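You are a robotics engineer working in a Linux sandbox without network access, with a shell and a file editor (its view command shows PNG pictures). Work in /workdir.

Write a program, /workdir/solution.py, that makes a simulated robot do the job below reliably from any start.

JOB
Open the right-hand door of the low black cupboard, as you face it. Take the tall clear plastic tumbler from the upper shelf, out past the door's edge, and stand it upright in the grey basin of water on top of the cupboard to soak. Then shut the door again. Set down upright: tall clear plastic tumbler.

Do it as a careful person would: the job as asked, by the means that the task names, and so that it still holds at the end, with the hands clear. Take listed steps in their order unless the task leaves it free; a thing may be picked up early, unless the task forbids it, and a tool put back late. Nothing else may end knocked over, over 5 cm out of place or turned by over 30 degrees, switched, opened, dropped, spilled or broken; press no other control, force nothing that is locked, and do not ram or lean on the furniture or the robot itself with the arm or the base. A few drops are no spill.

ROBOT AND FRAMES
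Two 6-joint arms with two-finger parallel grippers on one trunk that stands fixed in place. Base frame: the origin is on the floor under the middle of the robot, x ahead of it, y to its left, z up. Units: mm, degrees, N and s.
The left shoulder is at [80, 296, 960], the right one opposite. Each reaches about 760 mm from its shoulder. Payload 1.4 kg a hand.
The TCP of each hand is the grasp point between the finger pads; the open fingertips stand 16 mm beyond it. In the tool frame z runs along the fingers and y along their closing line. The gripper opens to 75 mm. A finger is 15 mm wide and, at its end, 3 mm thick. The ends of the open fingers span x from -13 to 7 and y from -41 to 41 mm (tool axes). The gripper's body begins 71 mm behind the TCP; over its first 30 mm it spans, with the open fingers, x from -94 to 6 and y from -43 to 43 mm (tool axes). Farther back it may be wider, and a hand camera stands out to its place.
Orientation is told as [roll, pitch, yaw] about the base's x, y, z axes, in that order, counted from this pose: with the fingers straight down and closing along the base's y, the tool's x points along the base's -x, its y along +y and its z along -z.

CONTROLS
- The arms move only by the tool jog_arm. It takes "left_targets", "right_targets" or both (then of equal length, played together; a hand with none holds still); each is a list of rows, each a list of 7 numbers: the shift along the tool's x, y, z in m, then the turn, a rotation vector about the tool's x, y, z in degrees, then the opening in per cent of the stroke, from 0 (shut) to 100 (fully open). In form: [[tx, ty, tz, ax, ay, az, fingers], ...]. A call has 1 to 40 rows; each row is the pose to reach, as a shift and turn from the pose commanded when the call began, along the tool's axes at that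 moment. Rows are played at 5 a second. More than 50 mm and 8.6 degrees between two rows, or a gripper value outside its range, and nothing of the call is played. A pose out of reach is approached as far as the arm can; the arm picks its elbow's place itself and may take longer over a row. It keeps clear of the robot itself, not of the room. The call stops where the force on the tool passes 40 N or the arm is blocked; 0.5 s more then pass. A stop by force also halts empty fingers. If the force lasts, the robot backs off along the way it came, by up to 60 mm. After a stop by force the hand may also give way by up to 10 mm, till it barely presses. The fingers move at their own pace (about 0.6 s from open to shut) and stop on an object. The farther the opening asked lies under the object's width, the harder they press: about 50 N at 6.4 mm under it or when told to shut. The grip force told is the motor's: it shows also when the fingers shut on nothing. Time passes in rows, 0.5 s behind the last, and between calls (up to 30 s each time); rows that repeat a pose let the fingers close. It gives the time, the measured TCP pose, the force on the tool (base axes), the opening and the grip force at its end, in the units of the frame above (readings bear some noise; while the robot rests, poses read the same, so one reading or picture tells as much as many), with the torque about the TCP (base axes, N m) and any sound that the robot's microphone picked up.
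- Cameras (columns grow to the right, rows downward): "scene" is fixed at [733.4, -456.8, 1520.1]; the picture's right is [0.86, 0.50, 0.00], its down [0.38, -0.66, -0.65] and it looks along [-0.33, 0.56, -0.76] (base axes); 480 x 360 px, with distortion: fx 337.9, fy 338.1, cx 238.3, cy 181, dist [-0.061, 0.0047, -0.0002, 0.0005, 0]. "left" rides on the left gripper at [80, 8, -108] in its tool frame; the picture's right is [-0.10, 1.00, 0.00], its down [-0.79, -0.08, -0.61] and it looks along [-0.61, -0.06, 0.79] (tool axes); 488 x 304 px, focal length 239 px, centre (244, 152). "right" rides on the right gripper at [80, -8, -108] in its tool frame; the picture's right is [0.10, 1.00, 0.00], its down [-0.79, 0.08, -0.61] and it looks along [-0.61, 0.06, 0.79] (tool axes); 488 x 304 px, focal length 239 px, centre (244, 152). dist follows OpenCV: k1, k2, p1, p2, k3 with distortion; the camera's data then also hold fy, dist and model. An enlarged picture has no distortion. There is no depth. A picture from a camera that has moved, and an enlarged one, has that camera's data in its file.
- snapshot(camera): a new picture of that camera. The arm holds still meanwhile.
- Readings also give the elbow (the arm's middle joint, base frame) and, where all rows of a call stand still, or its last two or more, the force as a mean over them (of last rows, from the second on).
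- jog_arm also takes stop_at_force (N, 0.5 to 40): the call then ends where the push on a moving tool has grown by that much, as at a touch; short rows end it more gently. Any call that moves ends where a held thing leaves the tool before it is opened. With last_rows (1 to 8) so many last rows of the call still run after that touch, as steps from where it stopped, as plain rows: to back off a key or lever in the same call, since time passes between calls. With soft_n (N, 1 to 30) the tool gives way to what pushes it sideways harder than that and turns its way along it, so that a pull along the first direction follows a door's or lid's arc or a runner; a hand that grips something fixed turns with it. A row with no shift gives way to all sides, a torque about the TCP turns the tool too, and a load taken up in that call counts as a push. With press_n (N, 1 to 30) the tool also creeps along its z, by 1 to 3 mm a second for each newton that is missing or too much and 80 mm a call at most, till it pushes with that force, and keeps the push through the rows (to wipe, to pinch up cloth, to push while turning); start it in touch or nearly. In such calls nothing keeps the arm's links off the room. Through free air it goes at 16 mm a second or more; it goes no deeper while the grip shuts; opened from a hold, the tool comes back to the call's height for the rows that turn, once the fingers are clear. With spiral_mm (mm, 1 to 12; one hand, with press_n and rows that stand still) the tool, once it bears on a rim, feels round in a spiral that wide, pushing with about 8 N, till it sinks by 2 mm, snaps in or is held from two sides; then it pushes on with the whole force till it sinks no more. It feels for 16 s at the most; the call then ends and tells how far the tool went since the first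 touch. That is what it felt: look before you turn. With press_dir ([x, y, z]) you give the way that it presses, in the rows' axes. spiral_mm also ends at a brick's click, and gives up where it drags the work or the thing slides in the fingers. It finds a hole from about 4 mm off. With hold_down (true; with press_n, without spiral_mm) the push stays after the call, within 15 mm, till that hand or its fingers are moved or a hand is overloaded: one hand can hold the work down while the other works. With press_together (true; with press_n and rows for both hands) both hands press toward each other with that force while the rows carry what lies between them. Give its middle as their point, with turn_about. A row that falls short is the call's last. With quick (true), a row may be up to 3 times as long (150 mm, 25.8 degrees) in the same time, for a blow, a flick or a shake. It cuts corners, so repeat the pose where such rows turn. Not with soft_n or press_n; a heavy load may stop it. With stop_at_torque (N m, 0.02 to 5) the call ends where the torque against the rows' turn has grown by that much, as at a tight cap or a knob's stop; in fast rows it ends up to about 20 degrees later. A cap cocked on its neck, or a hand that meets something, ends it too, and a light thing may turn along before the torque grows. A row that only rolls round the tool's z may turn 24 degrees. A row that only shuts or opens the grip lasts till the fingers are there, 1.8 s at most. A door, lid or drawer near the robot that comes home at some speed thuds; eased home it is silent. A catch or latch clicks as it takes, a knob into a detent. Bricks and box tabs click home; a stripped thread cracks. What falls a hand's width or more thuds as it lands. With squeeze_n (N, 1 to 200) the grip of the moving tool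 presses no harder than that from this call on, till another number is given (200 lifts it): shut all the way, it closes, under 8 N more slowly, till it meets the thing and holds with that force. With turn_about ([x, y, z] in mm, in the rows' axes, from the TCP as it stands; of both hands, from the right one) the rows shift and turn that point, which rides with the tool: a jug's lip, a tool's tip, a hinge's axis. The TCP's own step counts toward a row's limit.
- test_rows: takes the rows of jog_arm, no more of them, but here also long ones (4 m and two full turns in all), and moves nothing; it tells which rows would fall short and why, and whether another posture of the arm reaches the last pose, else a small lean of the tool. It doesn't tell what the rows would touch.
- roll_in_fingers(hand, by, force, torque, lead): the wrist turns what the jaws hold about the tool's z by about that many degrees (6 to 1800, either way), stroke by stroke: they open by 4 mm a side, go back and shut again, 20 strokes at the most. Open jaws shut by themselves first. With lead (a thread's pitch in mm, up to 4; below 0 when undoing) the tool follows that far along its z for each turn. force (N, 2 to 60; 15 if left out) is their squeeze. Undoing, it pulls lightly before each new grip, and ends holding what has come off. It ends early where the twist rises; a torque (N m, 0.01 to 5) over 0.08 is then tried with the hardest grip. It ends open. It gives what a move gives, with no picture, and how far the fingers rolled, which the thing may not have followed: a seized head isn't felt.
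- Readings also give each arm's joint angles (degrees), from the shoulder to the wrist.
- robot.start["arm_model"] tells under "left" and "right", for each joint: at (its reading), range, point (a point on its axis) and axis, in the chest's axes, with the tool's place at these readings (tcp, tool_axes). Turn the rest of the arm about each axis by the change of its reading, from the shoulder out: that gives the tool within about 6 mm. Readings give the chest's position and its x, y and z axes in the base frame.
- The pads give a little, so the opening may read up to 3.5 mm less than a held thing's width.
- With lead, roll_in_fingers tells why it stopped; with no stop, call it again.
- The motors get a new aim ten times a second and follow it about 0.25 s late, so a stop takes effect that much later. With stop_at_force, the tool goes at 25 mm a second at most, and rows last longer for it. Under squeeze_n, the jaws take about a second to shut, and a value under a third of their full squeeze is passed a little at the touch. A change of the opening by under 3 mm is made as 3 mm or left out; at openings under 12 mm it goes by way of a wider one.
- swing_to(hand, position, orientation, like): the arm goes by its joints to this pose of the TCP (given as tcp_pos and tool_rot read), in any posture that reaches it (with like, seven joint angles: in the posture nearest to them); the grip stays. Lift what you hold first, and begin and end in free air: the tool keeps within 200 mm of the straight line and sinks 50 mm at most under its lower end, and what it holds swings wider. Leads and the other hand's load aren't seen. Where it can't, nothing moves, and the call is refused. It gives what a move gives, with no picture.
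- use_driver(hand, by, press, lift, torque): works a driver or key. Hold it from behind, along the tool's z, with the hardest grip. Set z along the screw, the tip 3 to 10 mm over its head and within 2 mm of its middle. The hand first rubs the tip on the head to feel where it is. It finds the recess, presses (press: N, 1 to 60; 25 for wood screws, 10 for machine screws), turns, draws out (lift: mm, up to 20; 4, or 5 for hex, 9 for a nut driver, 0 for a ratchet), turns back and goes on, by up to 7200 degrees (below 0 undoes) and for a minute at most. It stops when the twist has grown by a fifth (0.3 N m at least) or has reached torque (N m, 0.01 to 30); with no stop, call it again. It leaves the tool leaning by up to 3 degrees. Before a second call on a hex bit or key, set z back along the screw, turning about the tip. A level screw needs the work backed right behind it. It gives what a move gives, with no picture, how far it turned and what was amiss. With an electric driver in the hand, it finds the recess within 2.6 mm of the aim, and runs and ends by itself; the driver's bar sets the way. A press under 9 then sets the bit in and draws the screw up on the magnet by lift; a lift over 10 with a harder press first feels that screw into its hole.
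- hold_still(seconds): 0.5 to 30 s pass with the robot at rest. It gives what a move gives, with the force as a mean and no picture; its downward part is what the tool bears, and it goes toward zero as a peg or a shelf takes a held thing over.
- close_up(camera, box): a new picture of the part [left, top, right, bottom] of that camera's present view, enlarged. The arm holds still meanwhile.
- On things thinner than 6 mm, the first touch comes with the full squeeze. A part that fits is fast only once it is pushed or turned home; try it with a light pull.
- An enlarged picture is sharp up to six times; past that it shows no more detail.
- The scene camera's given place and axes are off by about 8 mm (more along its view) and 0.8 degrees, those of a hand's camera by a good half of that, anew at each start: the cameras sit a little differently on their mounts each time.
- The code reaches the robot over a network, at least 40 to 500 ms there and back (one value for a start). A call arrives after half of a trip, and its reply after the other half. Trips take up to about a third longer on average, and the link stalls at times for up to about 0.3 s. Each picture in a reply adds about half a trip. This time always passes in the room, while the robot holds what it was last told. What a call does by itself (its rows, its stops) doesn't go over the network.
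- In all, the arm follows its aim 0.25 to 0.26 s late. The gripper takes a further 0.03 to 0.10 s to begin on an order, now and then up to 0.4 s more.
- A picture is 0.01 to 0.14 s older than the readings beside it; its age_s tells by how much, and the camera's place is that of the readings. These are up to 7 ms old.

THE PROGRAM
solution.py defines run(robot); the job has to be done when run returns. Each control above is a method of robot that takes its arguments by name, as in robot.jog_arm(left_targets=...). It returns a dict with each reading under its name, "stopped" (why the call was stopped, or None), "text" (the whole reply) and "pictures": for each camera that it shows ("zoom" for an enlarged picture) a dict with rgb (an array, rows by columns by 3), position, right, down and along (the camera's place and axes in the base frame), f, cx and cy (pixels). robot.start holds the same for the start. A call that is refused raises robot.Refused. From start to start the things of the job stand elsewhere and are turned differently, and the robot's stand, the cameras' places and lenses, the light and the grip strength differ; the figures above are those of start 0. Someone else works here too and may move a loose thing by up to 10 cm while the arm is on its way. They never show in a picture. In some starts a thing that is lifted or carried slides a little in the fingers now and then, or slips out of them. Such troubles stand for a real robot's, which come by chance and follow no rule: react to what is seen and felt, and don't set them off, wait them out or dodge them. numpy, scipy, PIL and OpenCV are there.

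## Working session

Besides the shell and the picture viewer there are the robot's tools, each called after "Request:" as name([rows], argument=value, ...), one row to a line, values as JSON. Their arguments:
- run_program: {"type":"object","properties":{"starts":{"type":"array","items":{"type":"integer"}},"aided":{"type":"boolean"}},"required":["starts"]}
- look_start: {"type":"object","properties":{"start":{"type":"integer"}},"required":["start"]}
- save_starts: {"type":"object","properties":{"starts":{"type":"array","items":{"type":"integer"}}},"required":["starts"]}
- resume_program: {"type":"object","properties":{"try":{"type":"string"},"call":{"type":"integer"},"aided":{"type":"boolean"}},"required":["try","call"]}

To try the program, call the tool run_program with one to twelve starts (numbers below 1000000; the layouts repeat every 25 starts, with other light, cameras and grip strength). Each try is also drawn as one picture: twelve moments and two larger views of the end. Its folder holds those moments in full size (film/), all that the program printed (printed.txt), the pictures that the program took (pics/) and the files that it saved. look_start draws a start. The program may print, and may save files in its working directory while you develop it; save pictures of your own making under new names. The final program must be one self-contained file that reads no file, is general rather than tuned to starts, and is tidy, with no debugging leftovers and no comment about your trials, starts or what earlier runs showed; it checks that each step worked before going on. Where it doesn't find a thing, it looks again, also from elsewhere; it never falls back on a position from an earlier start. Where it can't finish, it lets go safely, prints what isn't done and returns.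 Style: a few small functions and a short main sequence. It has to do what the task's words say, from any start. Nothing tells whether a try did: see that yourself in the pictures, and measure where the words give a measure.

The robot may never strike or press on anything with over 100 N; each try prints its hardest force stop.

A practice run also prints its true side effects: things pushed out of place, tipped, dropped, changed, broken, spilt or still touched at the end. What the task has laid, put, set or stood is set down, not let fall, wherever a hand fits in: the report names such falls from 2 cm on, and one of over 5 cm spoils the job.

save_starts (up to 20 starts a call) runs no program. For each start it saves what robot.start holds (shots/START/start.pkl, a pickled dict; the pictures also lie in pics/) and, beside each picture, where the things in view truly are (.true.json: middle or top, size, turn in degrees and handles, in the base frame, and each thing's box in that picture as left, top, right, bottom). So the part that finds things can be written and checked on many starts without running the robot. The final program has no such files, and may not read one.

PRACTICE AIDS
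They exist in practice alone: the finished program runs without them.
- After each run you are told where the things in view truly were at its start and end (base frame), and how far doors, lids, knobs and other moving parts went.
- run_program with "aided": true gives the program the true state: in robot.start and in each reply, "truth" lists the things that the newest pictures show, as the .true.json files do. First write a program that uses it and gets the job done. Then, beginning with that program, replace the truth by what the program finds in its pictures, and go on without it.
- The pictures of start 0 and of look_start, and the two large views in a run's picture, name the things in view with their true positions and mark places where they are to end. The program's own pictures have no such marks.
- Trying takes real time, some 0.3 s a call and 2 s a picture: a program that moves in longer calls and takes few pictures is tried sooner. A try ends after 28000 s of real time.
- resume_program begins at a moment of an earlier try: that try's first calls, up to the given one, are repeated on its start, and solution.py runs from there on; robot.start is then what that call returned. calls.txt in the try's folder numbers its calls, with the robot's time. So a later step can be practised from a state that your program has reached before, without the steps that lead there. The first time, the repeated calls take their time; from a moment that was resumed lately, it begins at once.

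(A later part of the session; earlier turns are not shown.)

```bash
cd /workdir; cat dev/main.py; cat dev/wrap.py; cat dev/e6.py; cat dev/mk.sh
```

```text
"""Open the cupboard's right door, stand the tumbler from its upper shelf in the basin on top, shut the door.

The right hand works the door and holds it meanwhile; the left hand carries the tumbler. Each thing is found
by fitting its outline to a picture of the hand's camera. Units are mm and degrees.
"""
import itertools

import cv2
import numpy as np
from scipy.spatial.transform import Rotation as Rot

UP = np.array([0, 0, 1.])
FINGERS_DOWN = np.diag([-1., 1, -1])
RNG = np.random.default_rng(0)

# The cupboard in its own axes: x inwards and y to the left, from the floor under the right door's hinge.
HANDLE = np.array([-38, 352, 680.])
SHELF_Z, TOP_Z = 449, 800
PANELS = np.array([[[0, 399, 80], [18, 800, 800]],       # left door
                   [[-45, 438, 585], [0, 452, 757]],     # its handle
                   [[18, 0, 780], [420, 800, 800]],      # top
                   [[25, 0, 431], [420, 800, 449]],      # shelf
                   [[-400, -18, 0], [420, 18, 800]]])    # right side and open door
GRIP_Z, LIFT = 113, 28                                   # over the tumbler's foot; off the shelf
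BASIN_FLOOR, BASIN_RIM = 4, 57


class Trouble(Exception):
    """A step could not be done."""


# ---------------------------------------------------------------- geometry

def unit(heading):
    return np.array([np.cos(np.radians(heading)), np.sin(np.radians(heading)), 0])


def bearing(vector):
    return np.degrees(np.arctan2(vector[1], vector[0]))


def turn(x=0, y=0, z=0):
    return Rot.from_rotvec([x, y, z], degrees=True).as_matrix()


def aim(heading, pitch):
    """The tool's axes with the fingers along the heading, pitched down, and closing level."""
    return turn(z=heading) @ turn(y=pitch - 90) @ FINGERS_DOWN


class Cupboard:
    """Where the cupboard stands: the shut right door's handle, and the heading into its front."""

    def __init__(self, handle, yaw):
        self.handle, self.yaw = np.r_[handle[:2], HANDLE[2]], yaw

    def at(self, point, door_angle=0):
        hinge = self.handle - turn(z=self.yaw) @ HANDLE
        return hinge + turn(z=self.yaw + door_angle) @ point

    def local(self, points):
        return (points - self.handle) @ turn(z=self.yaw) + HANDLE

    def door_angle(self, handle):
        return bearing(turn(z=-bearing(HANDLE)) @ self.local(handle))

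    def clearance(self, points, radii):
        points = self.local(points)
        outside = np.maximum(PANELS[:, :1] - points, points - PANELS[:, 1:])
        return (np.linalg.norm(outside.clip(0), axis=2) + outside.max(2).clip(None, 0) - radii).min()


# ---------------------------------------------------------------- seeing

EDGE, BRIGHT, DARK, TINT = range(4)      # a step that is bright on its left; a bright line; a dark line; a step in blueness
BINS = 16


def stroke(kind, corners, count):
    """Points along a polyline, as rows of place, direction and kind."""
    corners = np.array(corners, float)
    length = np.r_[0, np.cumsum(np.linalg.norm(np.diff(corners, axis=0), axis=1))]
    marks = (np.arange(count) + .5) / count * length[-1]
    here, ahead = (np.stack([np.interp(m, length, c) for c in corners.T], 1) for m in (marks, marks + .01))
    return np.c_[here, ahead - here, np.full(count, kind)]


def ring(kind, radius, z, count, arc=(0, 360)):
    return stroke(kind, [radius * unit(a) + z * UP for a in np.linspace(*arc, 200)], count)


def both_sides(kind, corners, count):
    """A stroke and its mirror image in y."""
    return np.vstack([stroke(kind, corners, count), stroke(kind, np.multiply(corners, [1, -1, 1])[::-1], count)])


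BAR = np.vstack([both_sides(EDGE, [(0, 5, 757), (0, 5, 589)], 14),
                 stroke(EDGE, [(0, 3, 589), (0, -3, 589)], 4), stroke(EDGE, [(0, -3, 757), (0, 3, 757)], 4),
                 stroke(DARK, [(14, 0, 606), (34, 0, 606)], 3), stroke(DARK, [(14, 0, 733), (34, 0, 733)], 3)])
DOORS = np.vstack([BAR, BAR + [0, 94, 0, 0, 0, 0, 0], stroke(DARK, [(38, 46, 500), (38, 46, 790)], 14),
                   stroke(EDGE, [(38, 400, 796), (38, -340, 796)], 24)])
TUMBLER = np.vstack([ring(BRIGHT, 27, 137.5, 32), ring(BRIGHT, 24.5, 5.5, 16), ring(BRIGHT, 22, 1, 10, (100, 260)),
                     both_sides(BRIGHT, [(-3, 26.5, 138), (-3, 25, 6)], 14),
                     both_sides(EDGE, [(-3, 28.8, 138), (-3, 26.6, 6)], 10),
                     both_sides(TINT, [(-3, 27, 132), (-3, 25, 6)], 14), ring(TINT, 24, 3, 12, (100, 260))])
BASIN = np.vstack([ring(EDGE, 84, 56, 48), ring(BRIGHT, 79, 54, 32), ring(EDGE, 62, 0, 10, (110, 250)),
                   both_sides(EDGE, [(-15, 82.5, 50), (-10, 65.5, 5)], 6)])
FINGERTIPS = np.vstack([both_sides(EDGE, [(7, 40, 12), (7, 43.5, -8), (7, 51.5, -30)], 16),
                        both_sides(EDGE, [(-38, 37.5, -30), (-22, 37.5, -8), (-6, 37.5, 15)], 16),
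                        both_sides(EDGE, [(6, 37.5, 16), (6, 40, 16)], 3)])


def line_maps(rgb):
    """How strongly each kind of line shows in each direction at each pixel, from 0 to 1."""
    grey = cv2.GaussianBlur(np.log(rgb @ np.float32([.15, .25, .6]) + 15), (0, 0), .8)
    blue = cv2.GaussianBlur(np.log(rgb + np.float32(15)) @ np.float32([-1, -1, 2]), (0, 0), 1.5)

    def at(image, offset):
        return cv2.warpAffine(image, np.c_[np.eye(2), -offset], grey.shape[::-1], borderMode=cv2.BORDER_REPLICATE)

    maps = np.zeros((4, BINS) + grey.shape, np.float32)
    for k in range(BINS):
        along, across = unit(360 * k / BINS)[:2], unit(360 * k / BINS - 90)[:2]
        sides = at(grey, 3.5 * across), at(grey, -3.5 * across)
        kinds = (at(grey, across) - at(grey, -across), grey - np.maximum(*sides), np.minimum(*sides) - grey,
                 at(blue, 3 * across) - at(blue, -3 * across))
        maps[:, k] = [np.minimum(at(m, 2 * along), at(m, -2 * along)).clip(0) for m in kinds]
    return maps / (maps + .04)


def widen(maps, pixels):
    box = np.ones((2 * pixels + 1,) * 2)
    return np.array([[cv2.blur(cv2.dilate(m, box), (pixels + 1,) * 2) for m in kind] for kind in maps])


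def project(view, model, poses, facing):
    """Column, row and direction in the picture of each of the model's points, for each pose.

    A pose is x, y, z and yaw of the thing, then the tool's true tilt about x and y against its reading.
    A round thing is modelled as seen from -x, and is turned to face the camera.
    """
    yaw = bearing((poses[:, :3] - view["eye"]).T) if facing else poses[:, 3]
    to_camera = view["axes"] @ Rot.from_rotvec(-poses[:, 4:] @ np.eye(3)[:2], degrees=True).as_matrix()
    axes = (to_camera @ Rot.from_rotvec(np.outer(yaw, UP), degrees=True).as_matrix()).astype(np.float32)
    origin = to_camera @ (poses[:, :3] - view["tcp"])[..., None] + (view["axes"] @ (view["tcp"] - view["eye"]))[:, None]
    x, y, z = (axes @ np.float32(model[:, :3].T) + np.float32(origin)).swapaxes(0, 1)
    dx, dy, dz = (axes @ np.float32(model[:, 3:6].T)).swapaxes(0, 1)
    z = z.clip(1)
    return view["cx"] + view["f"] * x / z, view["cy"] + view["f"] * y / z, np.arctan2(dy * z - y * dz, dx * z - x * dz)


def evidence(view, maps, model, poses, facing):
    """What the picture shows at each of the model's points; NaN outside the picture."""
    column, row, direction = project(view, model, poses, facing)
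    column, row, k = (np.rint(v).astype(int) for v in (column, row, direction * BINS / (2 * np.pi)))
    inside = (column >= 0) & (column < maps.shape[3]) & (row >= 0) & (row < maps.shape[2])
    return np.where(inside, maps[model[:, 6].astype(int), k % BINS, row * inside, column * inside], np.nan)


def fit(view, model, guess, spread, facing=True):
    """The best pose within the spread (along the guess's own axes), and how well it fits, from 0 to 1.

    Groups of trial poses start at different depths and evolve apart, on ever sharper maps.
    """
    scale = np.diag(np.array(spread, float))
    scale[:3, :3] = scale[:3, :3] @ turn(z=guess[3]).T

    def score(offsets):
        shown = evidence(view, maps, model, guess + offsets.reshape(-1, 6) @ scale, facing)
        mean = np.nan_to_num(shown, nan=.2).mean(1).reshape(offsets.shape[:2])
        return mean - .02 * (offsets ** 2).sum(2) - (np.abs(offsets).max(2) > 1.1)

    sharp, group = line_maps(view["rgb"]), np.arange(8)[:, None]
    crowd = RNG.uniform(-1, 1, (8, 4000, 6))
    crowd[..., 0] = (crowd[..., 0] + 2 * group + 1) / 8 - 1
    for pixels, size, rounds in ((5, 300, 5), (2, 150, 10), (1, 80, 10), (0, 50, 70)):
        maps = widen(sharp, pixels)
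        crowd = np.hstack([crowd[:, :size], crowd + RNG.normal(0, .04, crowd.shape)])
        crowd = crowd[group, np.argsort(-score(crowd))[:, :size]]
        scores = score(crowd)
        for _ in range(rounds):
            good = crowd[group, np.argsort(-scores)[:, RNG.integers(size // 5, size=size)]]
            one, other = crowd[group, RNG.integers(size, size=(2, 8, size))]
            trial = crowd + (good - crowd) * RNG.random((8, size, 1)) + (one - other) * RNG.uniform(0, .8, (8, size, 1))
            new = score(trial)
            crowd[new > scores], scores = trial[new > scores], np.maximum(new, scores)
    pose = guess + crowd.reshape(-1, 6)[scores.argmax()] @ scale
    shown = evidence(view, sharp, model, pose[None], facing)
    return pose, np.nansum(shown) / max(np.isfinite(shown).sum(), len(model) / 2)


def turned(view, rot):
    """The same picture, as if all had been turned about the TCP."""
    return {**view, "eye": view["tcp"] + rot @ (view["eye"] - view["tcp"]), "axes": view["axes"] @ rot.T}


# ---------------------------------------------------------------- moving

class Hand:
    """One arm: its readings (pos, rot, width), the pose last commanded (goal) and its camera."""

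    def __init__(self, robot, side):
        self.robot, self.side = robot, side
        self.shoulder = np.add(robot.start["chest position"], [*robot.start["arm_model"][side]["point"][0][:2], 0])
        self.opening, self.mount_error = 100, np.zeros(3)
        self.read(robot.start)
        self.goal = self.pos, self.rot

    def read(self, reply):
        self.pos = np.array(reply[f"{self.side}_tcp_pos"], float)
        self.rot = Rot.from_euler("xyz", reply[f"{self.side}_tool_rot"], degrees=True).as_matrix() @ FINGERS_DOWN
        self.width = reply[f"{self.side}_gripper_width"]
        self.text = reply.get("text", "")
        if reply.get("stopped") or "out of reach" in self.text:
            self.goal = self.pos, self.rot
        if reply.get("stopped"):
            raise Trouble(f"the {self.side} hand was stopped: {reply['stopped']}")

    def swing(self, pos, rot):
        angles = Rot.from_matrix(rot @ FINGERS_DOWN).as_euler("xyz", degrees=True)
        reply = self.robot.swing_to(hand=self.side, position=np.float64(pos).tolist(), orientation=angles.tolist())
        self.goal = np.float64(pos), rot
        self.read(reply)

    def move(self, *poses, step=30, **options):
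        """Go through the poses in straight lines."""
        way = []
        for (start, before), (end, after) in zip((self.goal,) + poses, poses):
            twist = Rot.from_matrix(before.T @ after).as_rotvec(degrees=True)
            count = int(max(np.linalg.norm(end - start) / step, np.linalg.norm(twist) / 5)) + 1
            way += [(start + (end - start) * f, before @ turn(*twist * f)) for f in np.arange(1, count + 1) / count]
        for first in range(0, len(way), 40):
            (origin, axes), part = self.goal, way[first:first + 40]
            rows = [[*(pos - origin) @ axes / 1000, *Rot.from_matrix(axes.T @ rot).as_rotvec(degrees=True), self.opening]
                    for pos, rot in part]
            reply = self.robot.jog_arm(**{f"{self.side}_targets": np.array(rows).tolist()}, **options)
            self.goal = part[-1]
            self.read(reply)

    def lag(self):
        """How far the soft joints now stay behind their command."""
        return (self.goal[0] - self.pos).clip(-20, 20)

    def reach(self, pos, rot, **options):
        self.move((pos + self.lag(), rot), **options)

    def shift(self, vector, **options):
        self.move((self.goal[0] + vector, self.goal[1]), **options)

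    def grip(self, opening, **options):
        self.opening = opening
        self.move(self.goal, **options)

    def look(self):
        picture = self.robot.snapshot(camera=self.side)["pictures"][self.side]
        return {**picture, "tcp": self.pos, "eye": picture["position"] + self.rot @ self.mount_error,
                "axes": np.array([picture["right"], picture["down"], picture["along"]])}

    def calibrate(self):
        """Learn how the camera sits on its mount from where it sees the open fingertips."""
        pose, quality = fit(turned(self.look(), self.rot.T), FINGERTIPS, [*self.pos, 0, 0, 0], [12, 12, 12, 1, 1, 1], False)
        if quality > .5:
            self.mount_error = self.mount_error + self.pos - pose[:3]

    def posture(self, pos, rot):
        """The degrees left to the nearest joint limit at this pose, and points along the forearm and the wrist's motor."""
        wrist = pos + rot @ [-44, 0, -166]
        out, side = (unit(bearing(wrist - self.shoulder) + a) for a in (0, 90))

        def ray(tilt):
            return np.sin(tilt) * out + np.cos(tilt) * UP

        root = self.shoulder + 20 * out
        link = np.arctan2(rot[:, 2] @ out, rot[2, 2]) % (2 * np.pi)
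        fore = wrist - 74 * ray(link)
        span = np.linalg.norm(fore - root)
        bend = np.arccos(np.clip((span ** 2 - 264 ** 2 - 252 ** 2) / (2 * 264 * 252), -1, 1))
        upper = np.arctan2((fore - root) @ out, (fore - root)[2]) - np.arctan2(252 * np.sin(bend), 264 + 252 * np.cos(bend))
        joints = np.degrees([upper, bend + .24, link - upper - bend - .24, np.arcsin(rot[:, 2] @ side),
                             np.arctan2(-rot[:, 0] @ side, rot[:, 1] @ side)])
        room = min(*[118, 175, 88, 88, 118] - np.abs(joints), (516 - span) / 2)
        return room, np.vstack([np.linspace(fore - 245 * ray(upper + bend + .24), fore, 12),
                                np.linspace(wrist, wrist + 80 * ray(link - np.pi / 2), 3)])

    def pose(self, pos, heading, pitch):
        """The pose at this place and pitch that is nearest to the heading and leaves the joints some room."""
        def merit(h):
            return min(self.posture(pos, aim(h, pitch))[0], 8) - .02 * abs(h - heading)
        return pos, aim(max(heading + np.arange(-90, 46, 3), key=merit), pitch)

    def drawn_in(self, pos, rot):
        """This pose, or one as little short of it as keeps the elbow bent."""
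        places = [pos - back * unit(bearing(pos - self.shoulder)) for back in range(0, 60, 2)]
        return next((place for place in places if self.posture(place, rot)[0] > 4), pos), rot

    def body(self, pos, rot):
        """Points and radii that stand for the forearm, wrist, camera and open fingers."""
        fingers = [np.linspace([0, 40 * s, 16], [x, 61 * s, -62], 14) for s in (1, -1) for x in (7, -25, -60, -90)]
< truncated lines 300-320 >
...heading) + rise * UP, aim(heading, np.interp(angle, [0, 40, 90], [20, 27, 35]) + dip)


def grip_handle(hand, cupboard):
    """Close in on the shut door's handle, looking on the way, and take it; the cupboard's place is refined."""
    hand.opening = 100
    for back, rise, dip in ((150, 60, 15), (80, 10, 6)):
        hand.reach(*on_handle(hand, cupboard, 0, back, rise, dip))
        if back > 100:
            hand.calibrate()
        pose, quality = fit(hand.look(), DOORS, [*cupboard.handle[:2], 0, cupboard.yaw, 0, 0], [45, 45, 20, 8, 9, 9], False)
        if quality < .35:
            raise Trouble("the handle was not seen")
        cupboard.handle[:2], cupboard.yaw = pose[:2], (cupboard.yaw + pose[3]) / 2
    hand.opening = 60
    for back, opening in ((35, 60), (0, 30), (-7, 0)):
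        hand.reach(*on_handle(hand, cupboard, 0, back), step=12)
        hand.grip(opening, squeeze_n=30)
    if not holds_handle(hand):
        raise Trouble("the handle could not be gripped")
    cupboard.handle[:2] = hand.pos[:2]


def holds_handle(hand):
    return 7 < hand.width < 18


def pull_door(hand, cupboard):
    """Pull the door round in stages; the way that the handle really takes tells where the hinge is."""
    seen_yaw, track = cupboard.yaw, []

    def misfit(yaw):
        hinge = Cupboard(cupboard.handle, yaw).at([0, 0, 0])
        radii = np.linalg.norm((track - hinge)[:, :2], axis=1)
        return ((radii - np.hypot(*HANDLE[:2])) ** 2).sum() / 3 ** 2 + (yaw - seen_yaw) ** 2 / 2 ** 2

    for angles in (range(1, 7), *np.arange(9, 91, 3).reshape(-1, 4)):
        hand.move(*(on_handle(hand, cupboard, angle) for angle in angles))
        if not holds_handle(hand):
            raise Trouble("the handle slipped from the fingers")
        track.append(hand.pos)
        cupboard.yaw = min(seen_yaw + np.arange(-10, 10, .1), key=misfit)
    if cupboard.door_angle(hand.pos) < 80:
        raise Trouble("the door did not open far enough")


def shut_door(hand, cupboard):
    """Push the door round with the fingers loose about its handle, and ease it home until the catch clicks."""
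    start = cupboard.door_angle(hand.pos)
    hand.grip(24 if holds_handle(hand) else 0)
    hand.move(*(on_handle(hand, cupboard, angle, -8) for angle in np.arange(start, 4, -2)))
    for angle in np.arange(min(start, 3.5), -6, -.5):
        hand.move(on_handle(hand, cupboard, angle))
        shut = "click" in hand.text
        if shut or cupboard.door_angle(hand.pos) - angle > 2:
            break
    hand.move(on_handle(hand, cupboard, angle + 1))
    hand.grip(45)
    hand.move(on_handle(hand, cupboard, 0, 100, 15), step=15)
    return shut


def open_door(hand):
    cupboard = find_cupboard(hand)
    grip_handle(hand, cupboard)
    pull_door(hand, cupboard)
    return cupboard


# ---------------------------------------------------------------- the tumbler

def in_front(hand, cupboard, z, pitch, left=230, heading=0):
    """A pose in the free air before the open door's gap."""
    return hand.pose(cupboard.at([-130, left, z]), cupboard.yaw + heading, pitch)


def find_basin(hand, cupboard):
    """Look over the cupboard's top. The basin is kept to the left in the picture, clear of what the hand holds."""
    for left, heading in ((200, -50), (120, -50), (230, -20), (230, -70)):
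        hand.move(hand.pose(cupboard.at([-60, left, 980]), cupboard.yaw + heading, 50))
        pose, quality = fit(hand.look(), BASIN, [*cupboard.at([210, 250, TOP_Z]), cupboard.yaw, 0, 0], [170, 220, 15, 0, 7, 7])
        if quality > .45:
            return pose
    raise Trouble("the basin was not seen")


def find_tumbler(hand, cupboard):
    """Look into the cupboard from one place after another; gives the best sighting."""
    sightings = []
    for left, heading in ((230, 0), (200, 20), (190, -10)):
        hand.move(in_front(hand, cupboard, 610, 42, left, heading))
        if not sightings:
            hand.calibrate()
        middle = cupboard.at([140, 220, SHELF_Z])
        sightings.append(fit(hand.look(), TUMBLER, [*middle, cupboard.yaw, 0, 0], [115, 170, 15, 0, 7, 7]))
        if sightings[-1][1] > .45:
            break
    pose, quality = max(sightings, key=lambda sighting: sighting[1])
    if quality < .28:
        raise Trouble("no tumbler was seen standing on the shelf")
    return pose


def short_of(hand, tumbler, grip, back):
    """The hand's pose that far before a grip, which is given as heading, pitch and sidestep."""
    heading, pitch, sidestep = grip
    pos = tumbler[:3] + GRIP_Z * UP + turn(z=heading) @ [-back, -sidestep, 0]
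    if back > 100:
        return hand.pose(pos + 15 * UP, heading, pitch + 12)
    return hand.pose(pos, heading, pitch) if back > 50 else (pos, aim(heading, pitch))


def plan_grip(hand, cupboard, tumbler, basin):
    """The grip that keeps clearest of the cupboard and of the joints' limits, and also reaches the basin."""
    over = basin[:3] + (BASIN_RIM + GRIP_Z + 20) * UP
    spare = {pitch: hand.posture(over, aim(bearing(over - hand.shoulder), pitch + 3))[0] for pitch in range(12, 33, 4)}

    def merit(grip):
        heading, pitch, sidestep = grip
        way = [short_of(hand, tumbler, grip, back) for back in (125, 75, 45, 4)]
        way.append((way[-1][0] + LIFT * UP, way[-1][1]))
        margins = [min(2 * hand.posture(*pose)[0] + 4, cupboard.clearance(*hand.body(*pose))) for pose in way]
        return min(20, 20 + 4 * spare[pitch], *margins) - .03 * abs(heading - cupboard.yaw) - .1 * abs(pitch - 20) - .4 * sidestep

    best = max(itertools.product(cupboard.yaw + np.arange(-60, 52, 3), spare, (0, 5)), key=merit)
    if merit(best) < -15:
        raise Trouble("the tumbler is out of reach")
    return best


def close_in(hand, tumbler, grip, way_out):
    """Step the open fingers round the tumbler, looking after each step. False if it is no longer where it was."""
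    for back in (125, 75, 45, 25, 4):
        pos, rot = short_of(hand, tumbler, grip, back)
        if back > 50:
            level = turn(*-tumbler[4:])
        way_out.insert(0, hand.goal)
        hand.reach(pos, level @ rot, step=30 if back > 50 else 10)
        seen, quality = fit(hand.look(), TUMBLER, tumbler, [45, 45, 15, 0, 5, 5] if back > 50 else [30, 30, 12, 0, 3, 3])
        if quality < .38 or np.linalg.norm(seen[:2] - tumbler[:2]) > (30 if back > 100 else 18):
            return False
        tumbler = seen
    return True


def holds_tumbler(hand):
    return 45 < hand.width < 62


def take_tumbler(hand, cupboard, basin):
    """Fetch the tumbler out in front of the cupboard; gives the pitch at which it is held upright, and the way out."""
    for _ in range(5):
        tumbler = find_tumbler(hand, cupboard)
        grip, way_out = plan_grip(hand, cupboard, tumbler, basin), []
        try:
            if close_in(hand, tumbler, grip, way_out):
                hand.grip(0, squeeze_n=20)
                if holds_tumbler(hand):
                    hand.shift(LIFT * UP, step=10)
                    way_out = [(np.r_[pos[:2], max(pos[2], hand.goal[0][2])], rot) for pos, rot in [hand.goal] + way_out]
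                    hand.move(*way_out[:-1], step=15)
                    if holds_tumbler(hand):
                        return grip[1], way_out
        except Trouble:
            pass
        hand.grip(100)
        hand.move(*way_out, step=15)
    raise Trouble("the tumbler could not be gripped")


def held_tumbler(hand, heading, pitch):
    """From a picture: the tool's axes that hold the tumbler upright at this heading, and the way from its foot to the TCP."""
    rot = aim(heading, pitch)
    guess = [*hand.pos - GRIP_Z * UP, heading, 0, 0]
    pose, quality = fit(turned(hand.look(), rot @ hand.rot.T), TUMBLER, guess, [20, 8, 30, 0, 15, 15])
    if quality < .2:
        return rot, GRIP_Z * UP
    return turn(*pose[4:]) @ rot, hand.pos - pose[:3]


def lower_until_it_stands(hand, stand, rot):
    """Lower the hand towards that place until it no longer follows its command. True if that is at the right height."""
    spot, heights = stand + hand.lag(), []
    for z in np.arange(hand.pos[2] - 20, stand[2] - 45, -5):
        hand.move(hand.drawn_in(np.r_[spot[:2], z], rot))
        heights.append(hand.pos[2])
        if len(heights) > 3 and heights[-4] - heights[-1] < 5 and heights[-1] - z > 12:
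            hand.shift(10 * UP)
            return abs(heights[-1] - stand[2]) < 25
    return False


def stand_in_basin(hand, cupboard, pitch):
    hand.move(*(in_front(hand, cupboard, z, pitch) for z in (620, 750, 880, 1000)))
    for _ in range(3):
        basin = find_basin(hand, cupboard)
        floor, level = basin[:3] + BASIN_FLOOR * UP, turn(*-basin[4:])
        heading = bearing(hand.pose(floor + (BASIN_RIM + GRIP_Z) * UP, cupboard.yaw, pitch)[1][:, 2])
        rot, stem = held_tumbler(hand, heading, pitch)
        over = floor + stem + (BASIN_RIM + 35) * UP
        before = hand.pose(over + 10 * UP - 150 * unit(cupboard.yaw), heading, pitch)
        hand.move(before)
        hand.move(hand.drawn_in(over + hand.lag(), level @ rot))
        hover = hand.goal
        rot, stem = held_tumbler(hand, heading, pitch)
        if lower_until_it_stands(hand, floor + stem, level @ rot):
            hand.grip(100)
            hand.shift(-70 * unit(heading) + 20 * UP, step=12)
            hand.move(before)
            return basin
        hand.move(hover, step=15)
        hand.move(before)
    raise Trouble("the tumbler could not be set into the basin")


def check_standing(hand, cupboard, basin):
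    hand.move(hand.pose(basin[:3] + 235 * UP - 215 * unit(cupboard.yaw - 20), cupboard.yaw - 20, 50))
    view = hand.look()
    basin, _ = fit(view, BASIN, basin, [30, 30, 15, 0, 5, 5])
    _, quality = fit(view, TUMBLER, basin + [0, 0, BASIN_FLOOR, 0, 0, 0], [38, 38, 8, 0, 3, 3])
    if quality < .2:
        raise Trouble("the tumbler was not seen standing in the basin")


def put_back(hand, cupboard, pitch, way_out):
    hand.move(*(in_front(hand, cupboard, z, pitch) for z in (1000, 880, 750, 620)), *way_out[-2::-1], step=15)
    hand.shift(-LIFT * UP, step=5)
    hand.grip(100)
    hand.move(*way_out, *(in_front(hand, cupboard, z, 42) for z in (740, 860, 1000)), step=15)


def soak_tumbler(hand, cupboard):
    basin = find_basin(hand, cupboard)
    hand.move(*(in_front(hand, cupboard, z, 42) for z in (980, 860, 740)))
    pitch, way_out = take_tumbler(hand, cupboard, basin)
    try:
        basin = stand_in_basin(hand, cupboard, pitch)
    except Trouble:
        if holds_tumbler(hand):
            put_back(hand, cupboard, pitch, way_out)
        raise
    check_standing(hand, cupboard, basin)


def run(robot):
    left, right = Hand(robot, "left"), Hand(robot, "right")
    park = np.array([330, 250, 1120.]), aim(10, 58)
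    left.swing(*park)
    cupboard = open_door(right)
    try:
        soak_tumbler(left, cupboard)
    except Trouble as why:
        print("Not done:", why)
    left.move(*(in_front(left, cupboard, z, 42) for z in np.arange(1000, left.pos[2], -120)[::-1]), park)
    if not shut_door(right, cupboard):
        print("Not done: the door was not heard to shut")


# ======== development logging
import pickle, sys, traceback
_LOG=[];_run=run;_fit=fit
def _note(*a): print(*a,file=open('notes.txt','a'))
def _who():
    f=sys._getframe(2);n=[]
    while f and f.f_code.co_name!='run':
        if f.f_code.co_name not in('move','reach','shift','grip','look','swing','swing_door','call'): n.append(f.f_code.co_name)
        f=f.f_back
    return n[0] if n else 'run'
_HANDS={};_init=Hand.__init__;_read=Hand.read
def _i(self,robot,side): _HANDS[side]=self;self.goal=None;_init(self,robot,side)
def _r(self,o):
    h=self.side;p=np.array(o[h+'_tcp_pos']);R=Rot.from_euler('xyz',o[h+'_tool_rot'],degrees=True).as_matrix()@FINGERS_DOWN
    if self.goal is not None:
        _note('%3d %-14s t%.0f'%(_N[0],_who()[:14],o['time']),h[0],p.round(0),'hd %.0f pt %.0f'%(bearing(R[:,2]),-np.degrees(np.arcsin(R[2,2]))),'err',(p-self.goal[0]).round(0),'%.0f'%np.degrees(Rot.from_matrix(R@self.goal[1].T).magnitude()),'F',np.round(o[h+'_ft_force']),'w',o[h+'_gripper_width'],
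          'STOP '+str(o['stopped']) if o['stopped'] else '',[l for l in o['text'].split('\n') if 'heard' in l or 'out of reach' in l] or '')
    _read(self,o)
Hand.__init__=_i;Hand.read=_r;_N=[0]
def fit(view,model,guess,spread,facing=True):
    pose,q=_fit(view,model,guess,spread,facing)
    name=[k for k in('DOORS','BAR','TUMBLER','BASIN','FAR_RIM','FINGERTIPS','MOUTH','LYING') if globals().get(k) is model]
    _note('    fit',_who(),name,'q %.2f'%q,pose.round(1),'-guess',(pose-guess).round(0)[:3])
    _LOG.append(('fit',dict(who=_who(),name=name[0] if name else '',view=view,model=model,guess=np.array(guess,float),spread=spread,facing=facing,pose=pose,q=q,n=_N[0],truth=_T[0])))
    return pose,q
_T=[None];_plan=plan_grip
def plan_grip(hand,cupboard,tumbler,basin):
    r=_plan(hand,cupboard,tumbler,basin);_note('    plan',np.round(r,1),'local',cupboard.local(tumbler[:3]).round(),'hinge',cupboard.at([0,0,0]).round(),'yaw %.1f'%cupboard.yaw);return r
class _Proxy:
    def __init__(s,r): s.r=r;s.start=r.start;s.Refused=r.Refused
    def __getattr__(s,k):
        def call(**kw):
            _N[0]+=1;o=getattr(s.r,k)(**kw)
            if 'truth' in o and o.get('pictures'): _T[0]=o['truth']
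            _LOG.append((k,{a:b for a,b in o.items() if a!='pictures'}));return o
        return call
def run(robot):
    np.set_printoptions(suppress=True,linewidth=250)
    try: _run(_Proxy(robot))
    except Exception: print(traceback.format_exc()[-600:])
    finally: pickle.dump(_LOG,open('log.pkl','wb'))

def _depth(hand,cupboard,tag):
    v=hand.look();a=cupboard.door_angle(hand.pos);h=bearing(hand.rot[:,2])
    p,q=fit(v,BAR[(BAR[:,6]==EDGE)&(BAR[:,2]<665)],[*hand.pos[:2],hand.pos[2]-680,h,0,0],[30,12,1,0,5,1],False)
    g=np.log(v['rgb']@np.float32([.15,.25,.6])+15);out=[]
    for z in(640,):
        c,r,_=project(v,stroke(0,[(0,0,z),(0,0,z+1)],1),p[None],False);c,r=int(c[0,0]),int(r[0,0])
        row=np.exp(g[r-4:r+5,c-25:c+26]).mean(0);d=np.diff(row);i=d[5:22].argmax()+5;j=d[28:46].argmin()+28
        cen=lambda i:(np.abs(d[i-2:i+3])*np.arange(i-2,i+3)).sum()/np.abs(d[i-2:i+3]).sum()
        w=cen(j)-cen(i);ray=np.array([(c-v['cx'])/v['f'],(r-v['cy'])/v['f'],1])@v['axes']
        out.append(((v['eye']+ray*12*v['f']/w-hand.pos)@unit(h)).round(1))
    print(tag,'angle %.0f q %.2f'%(a,q),'bar ahead of tcp',out,'w %.1f'%w,file=open('depth.txt','a'))
def _run(robot):
    left,right=Hand(robot,'left'),Hand(robot,'right');left.swing(np.array([330,250,1120.]),aim(10,58))
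    c=find_cupboard(right);grip_handle(right,c);_depth(right,c,'grip');pull_door(right,c);_depth(right,c,'open')
    print(shut_door(right,c),file=open('depth.txt','a'))
cd /workdir/dev; cat main.py wrap.py > ../solution.py; python -m pyflakes main.py 2>/dev/null; python -c "import sys;sys.path.insert(0,'/workdir');import solution"
```

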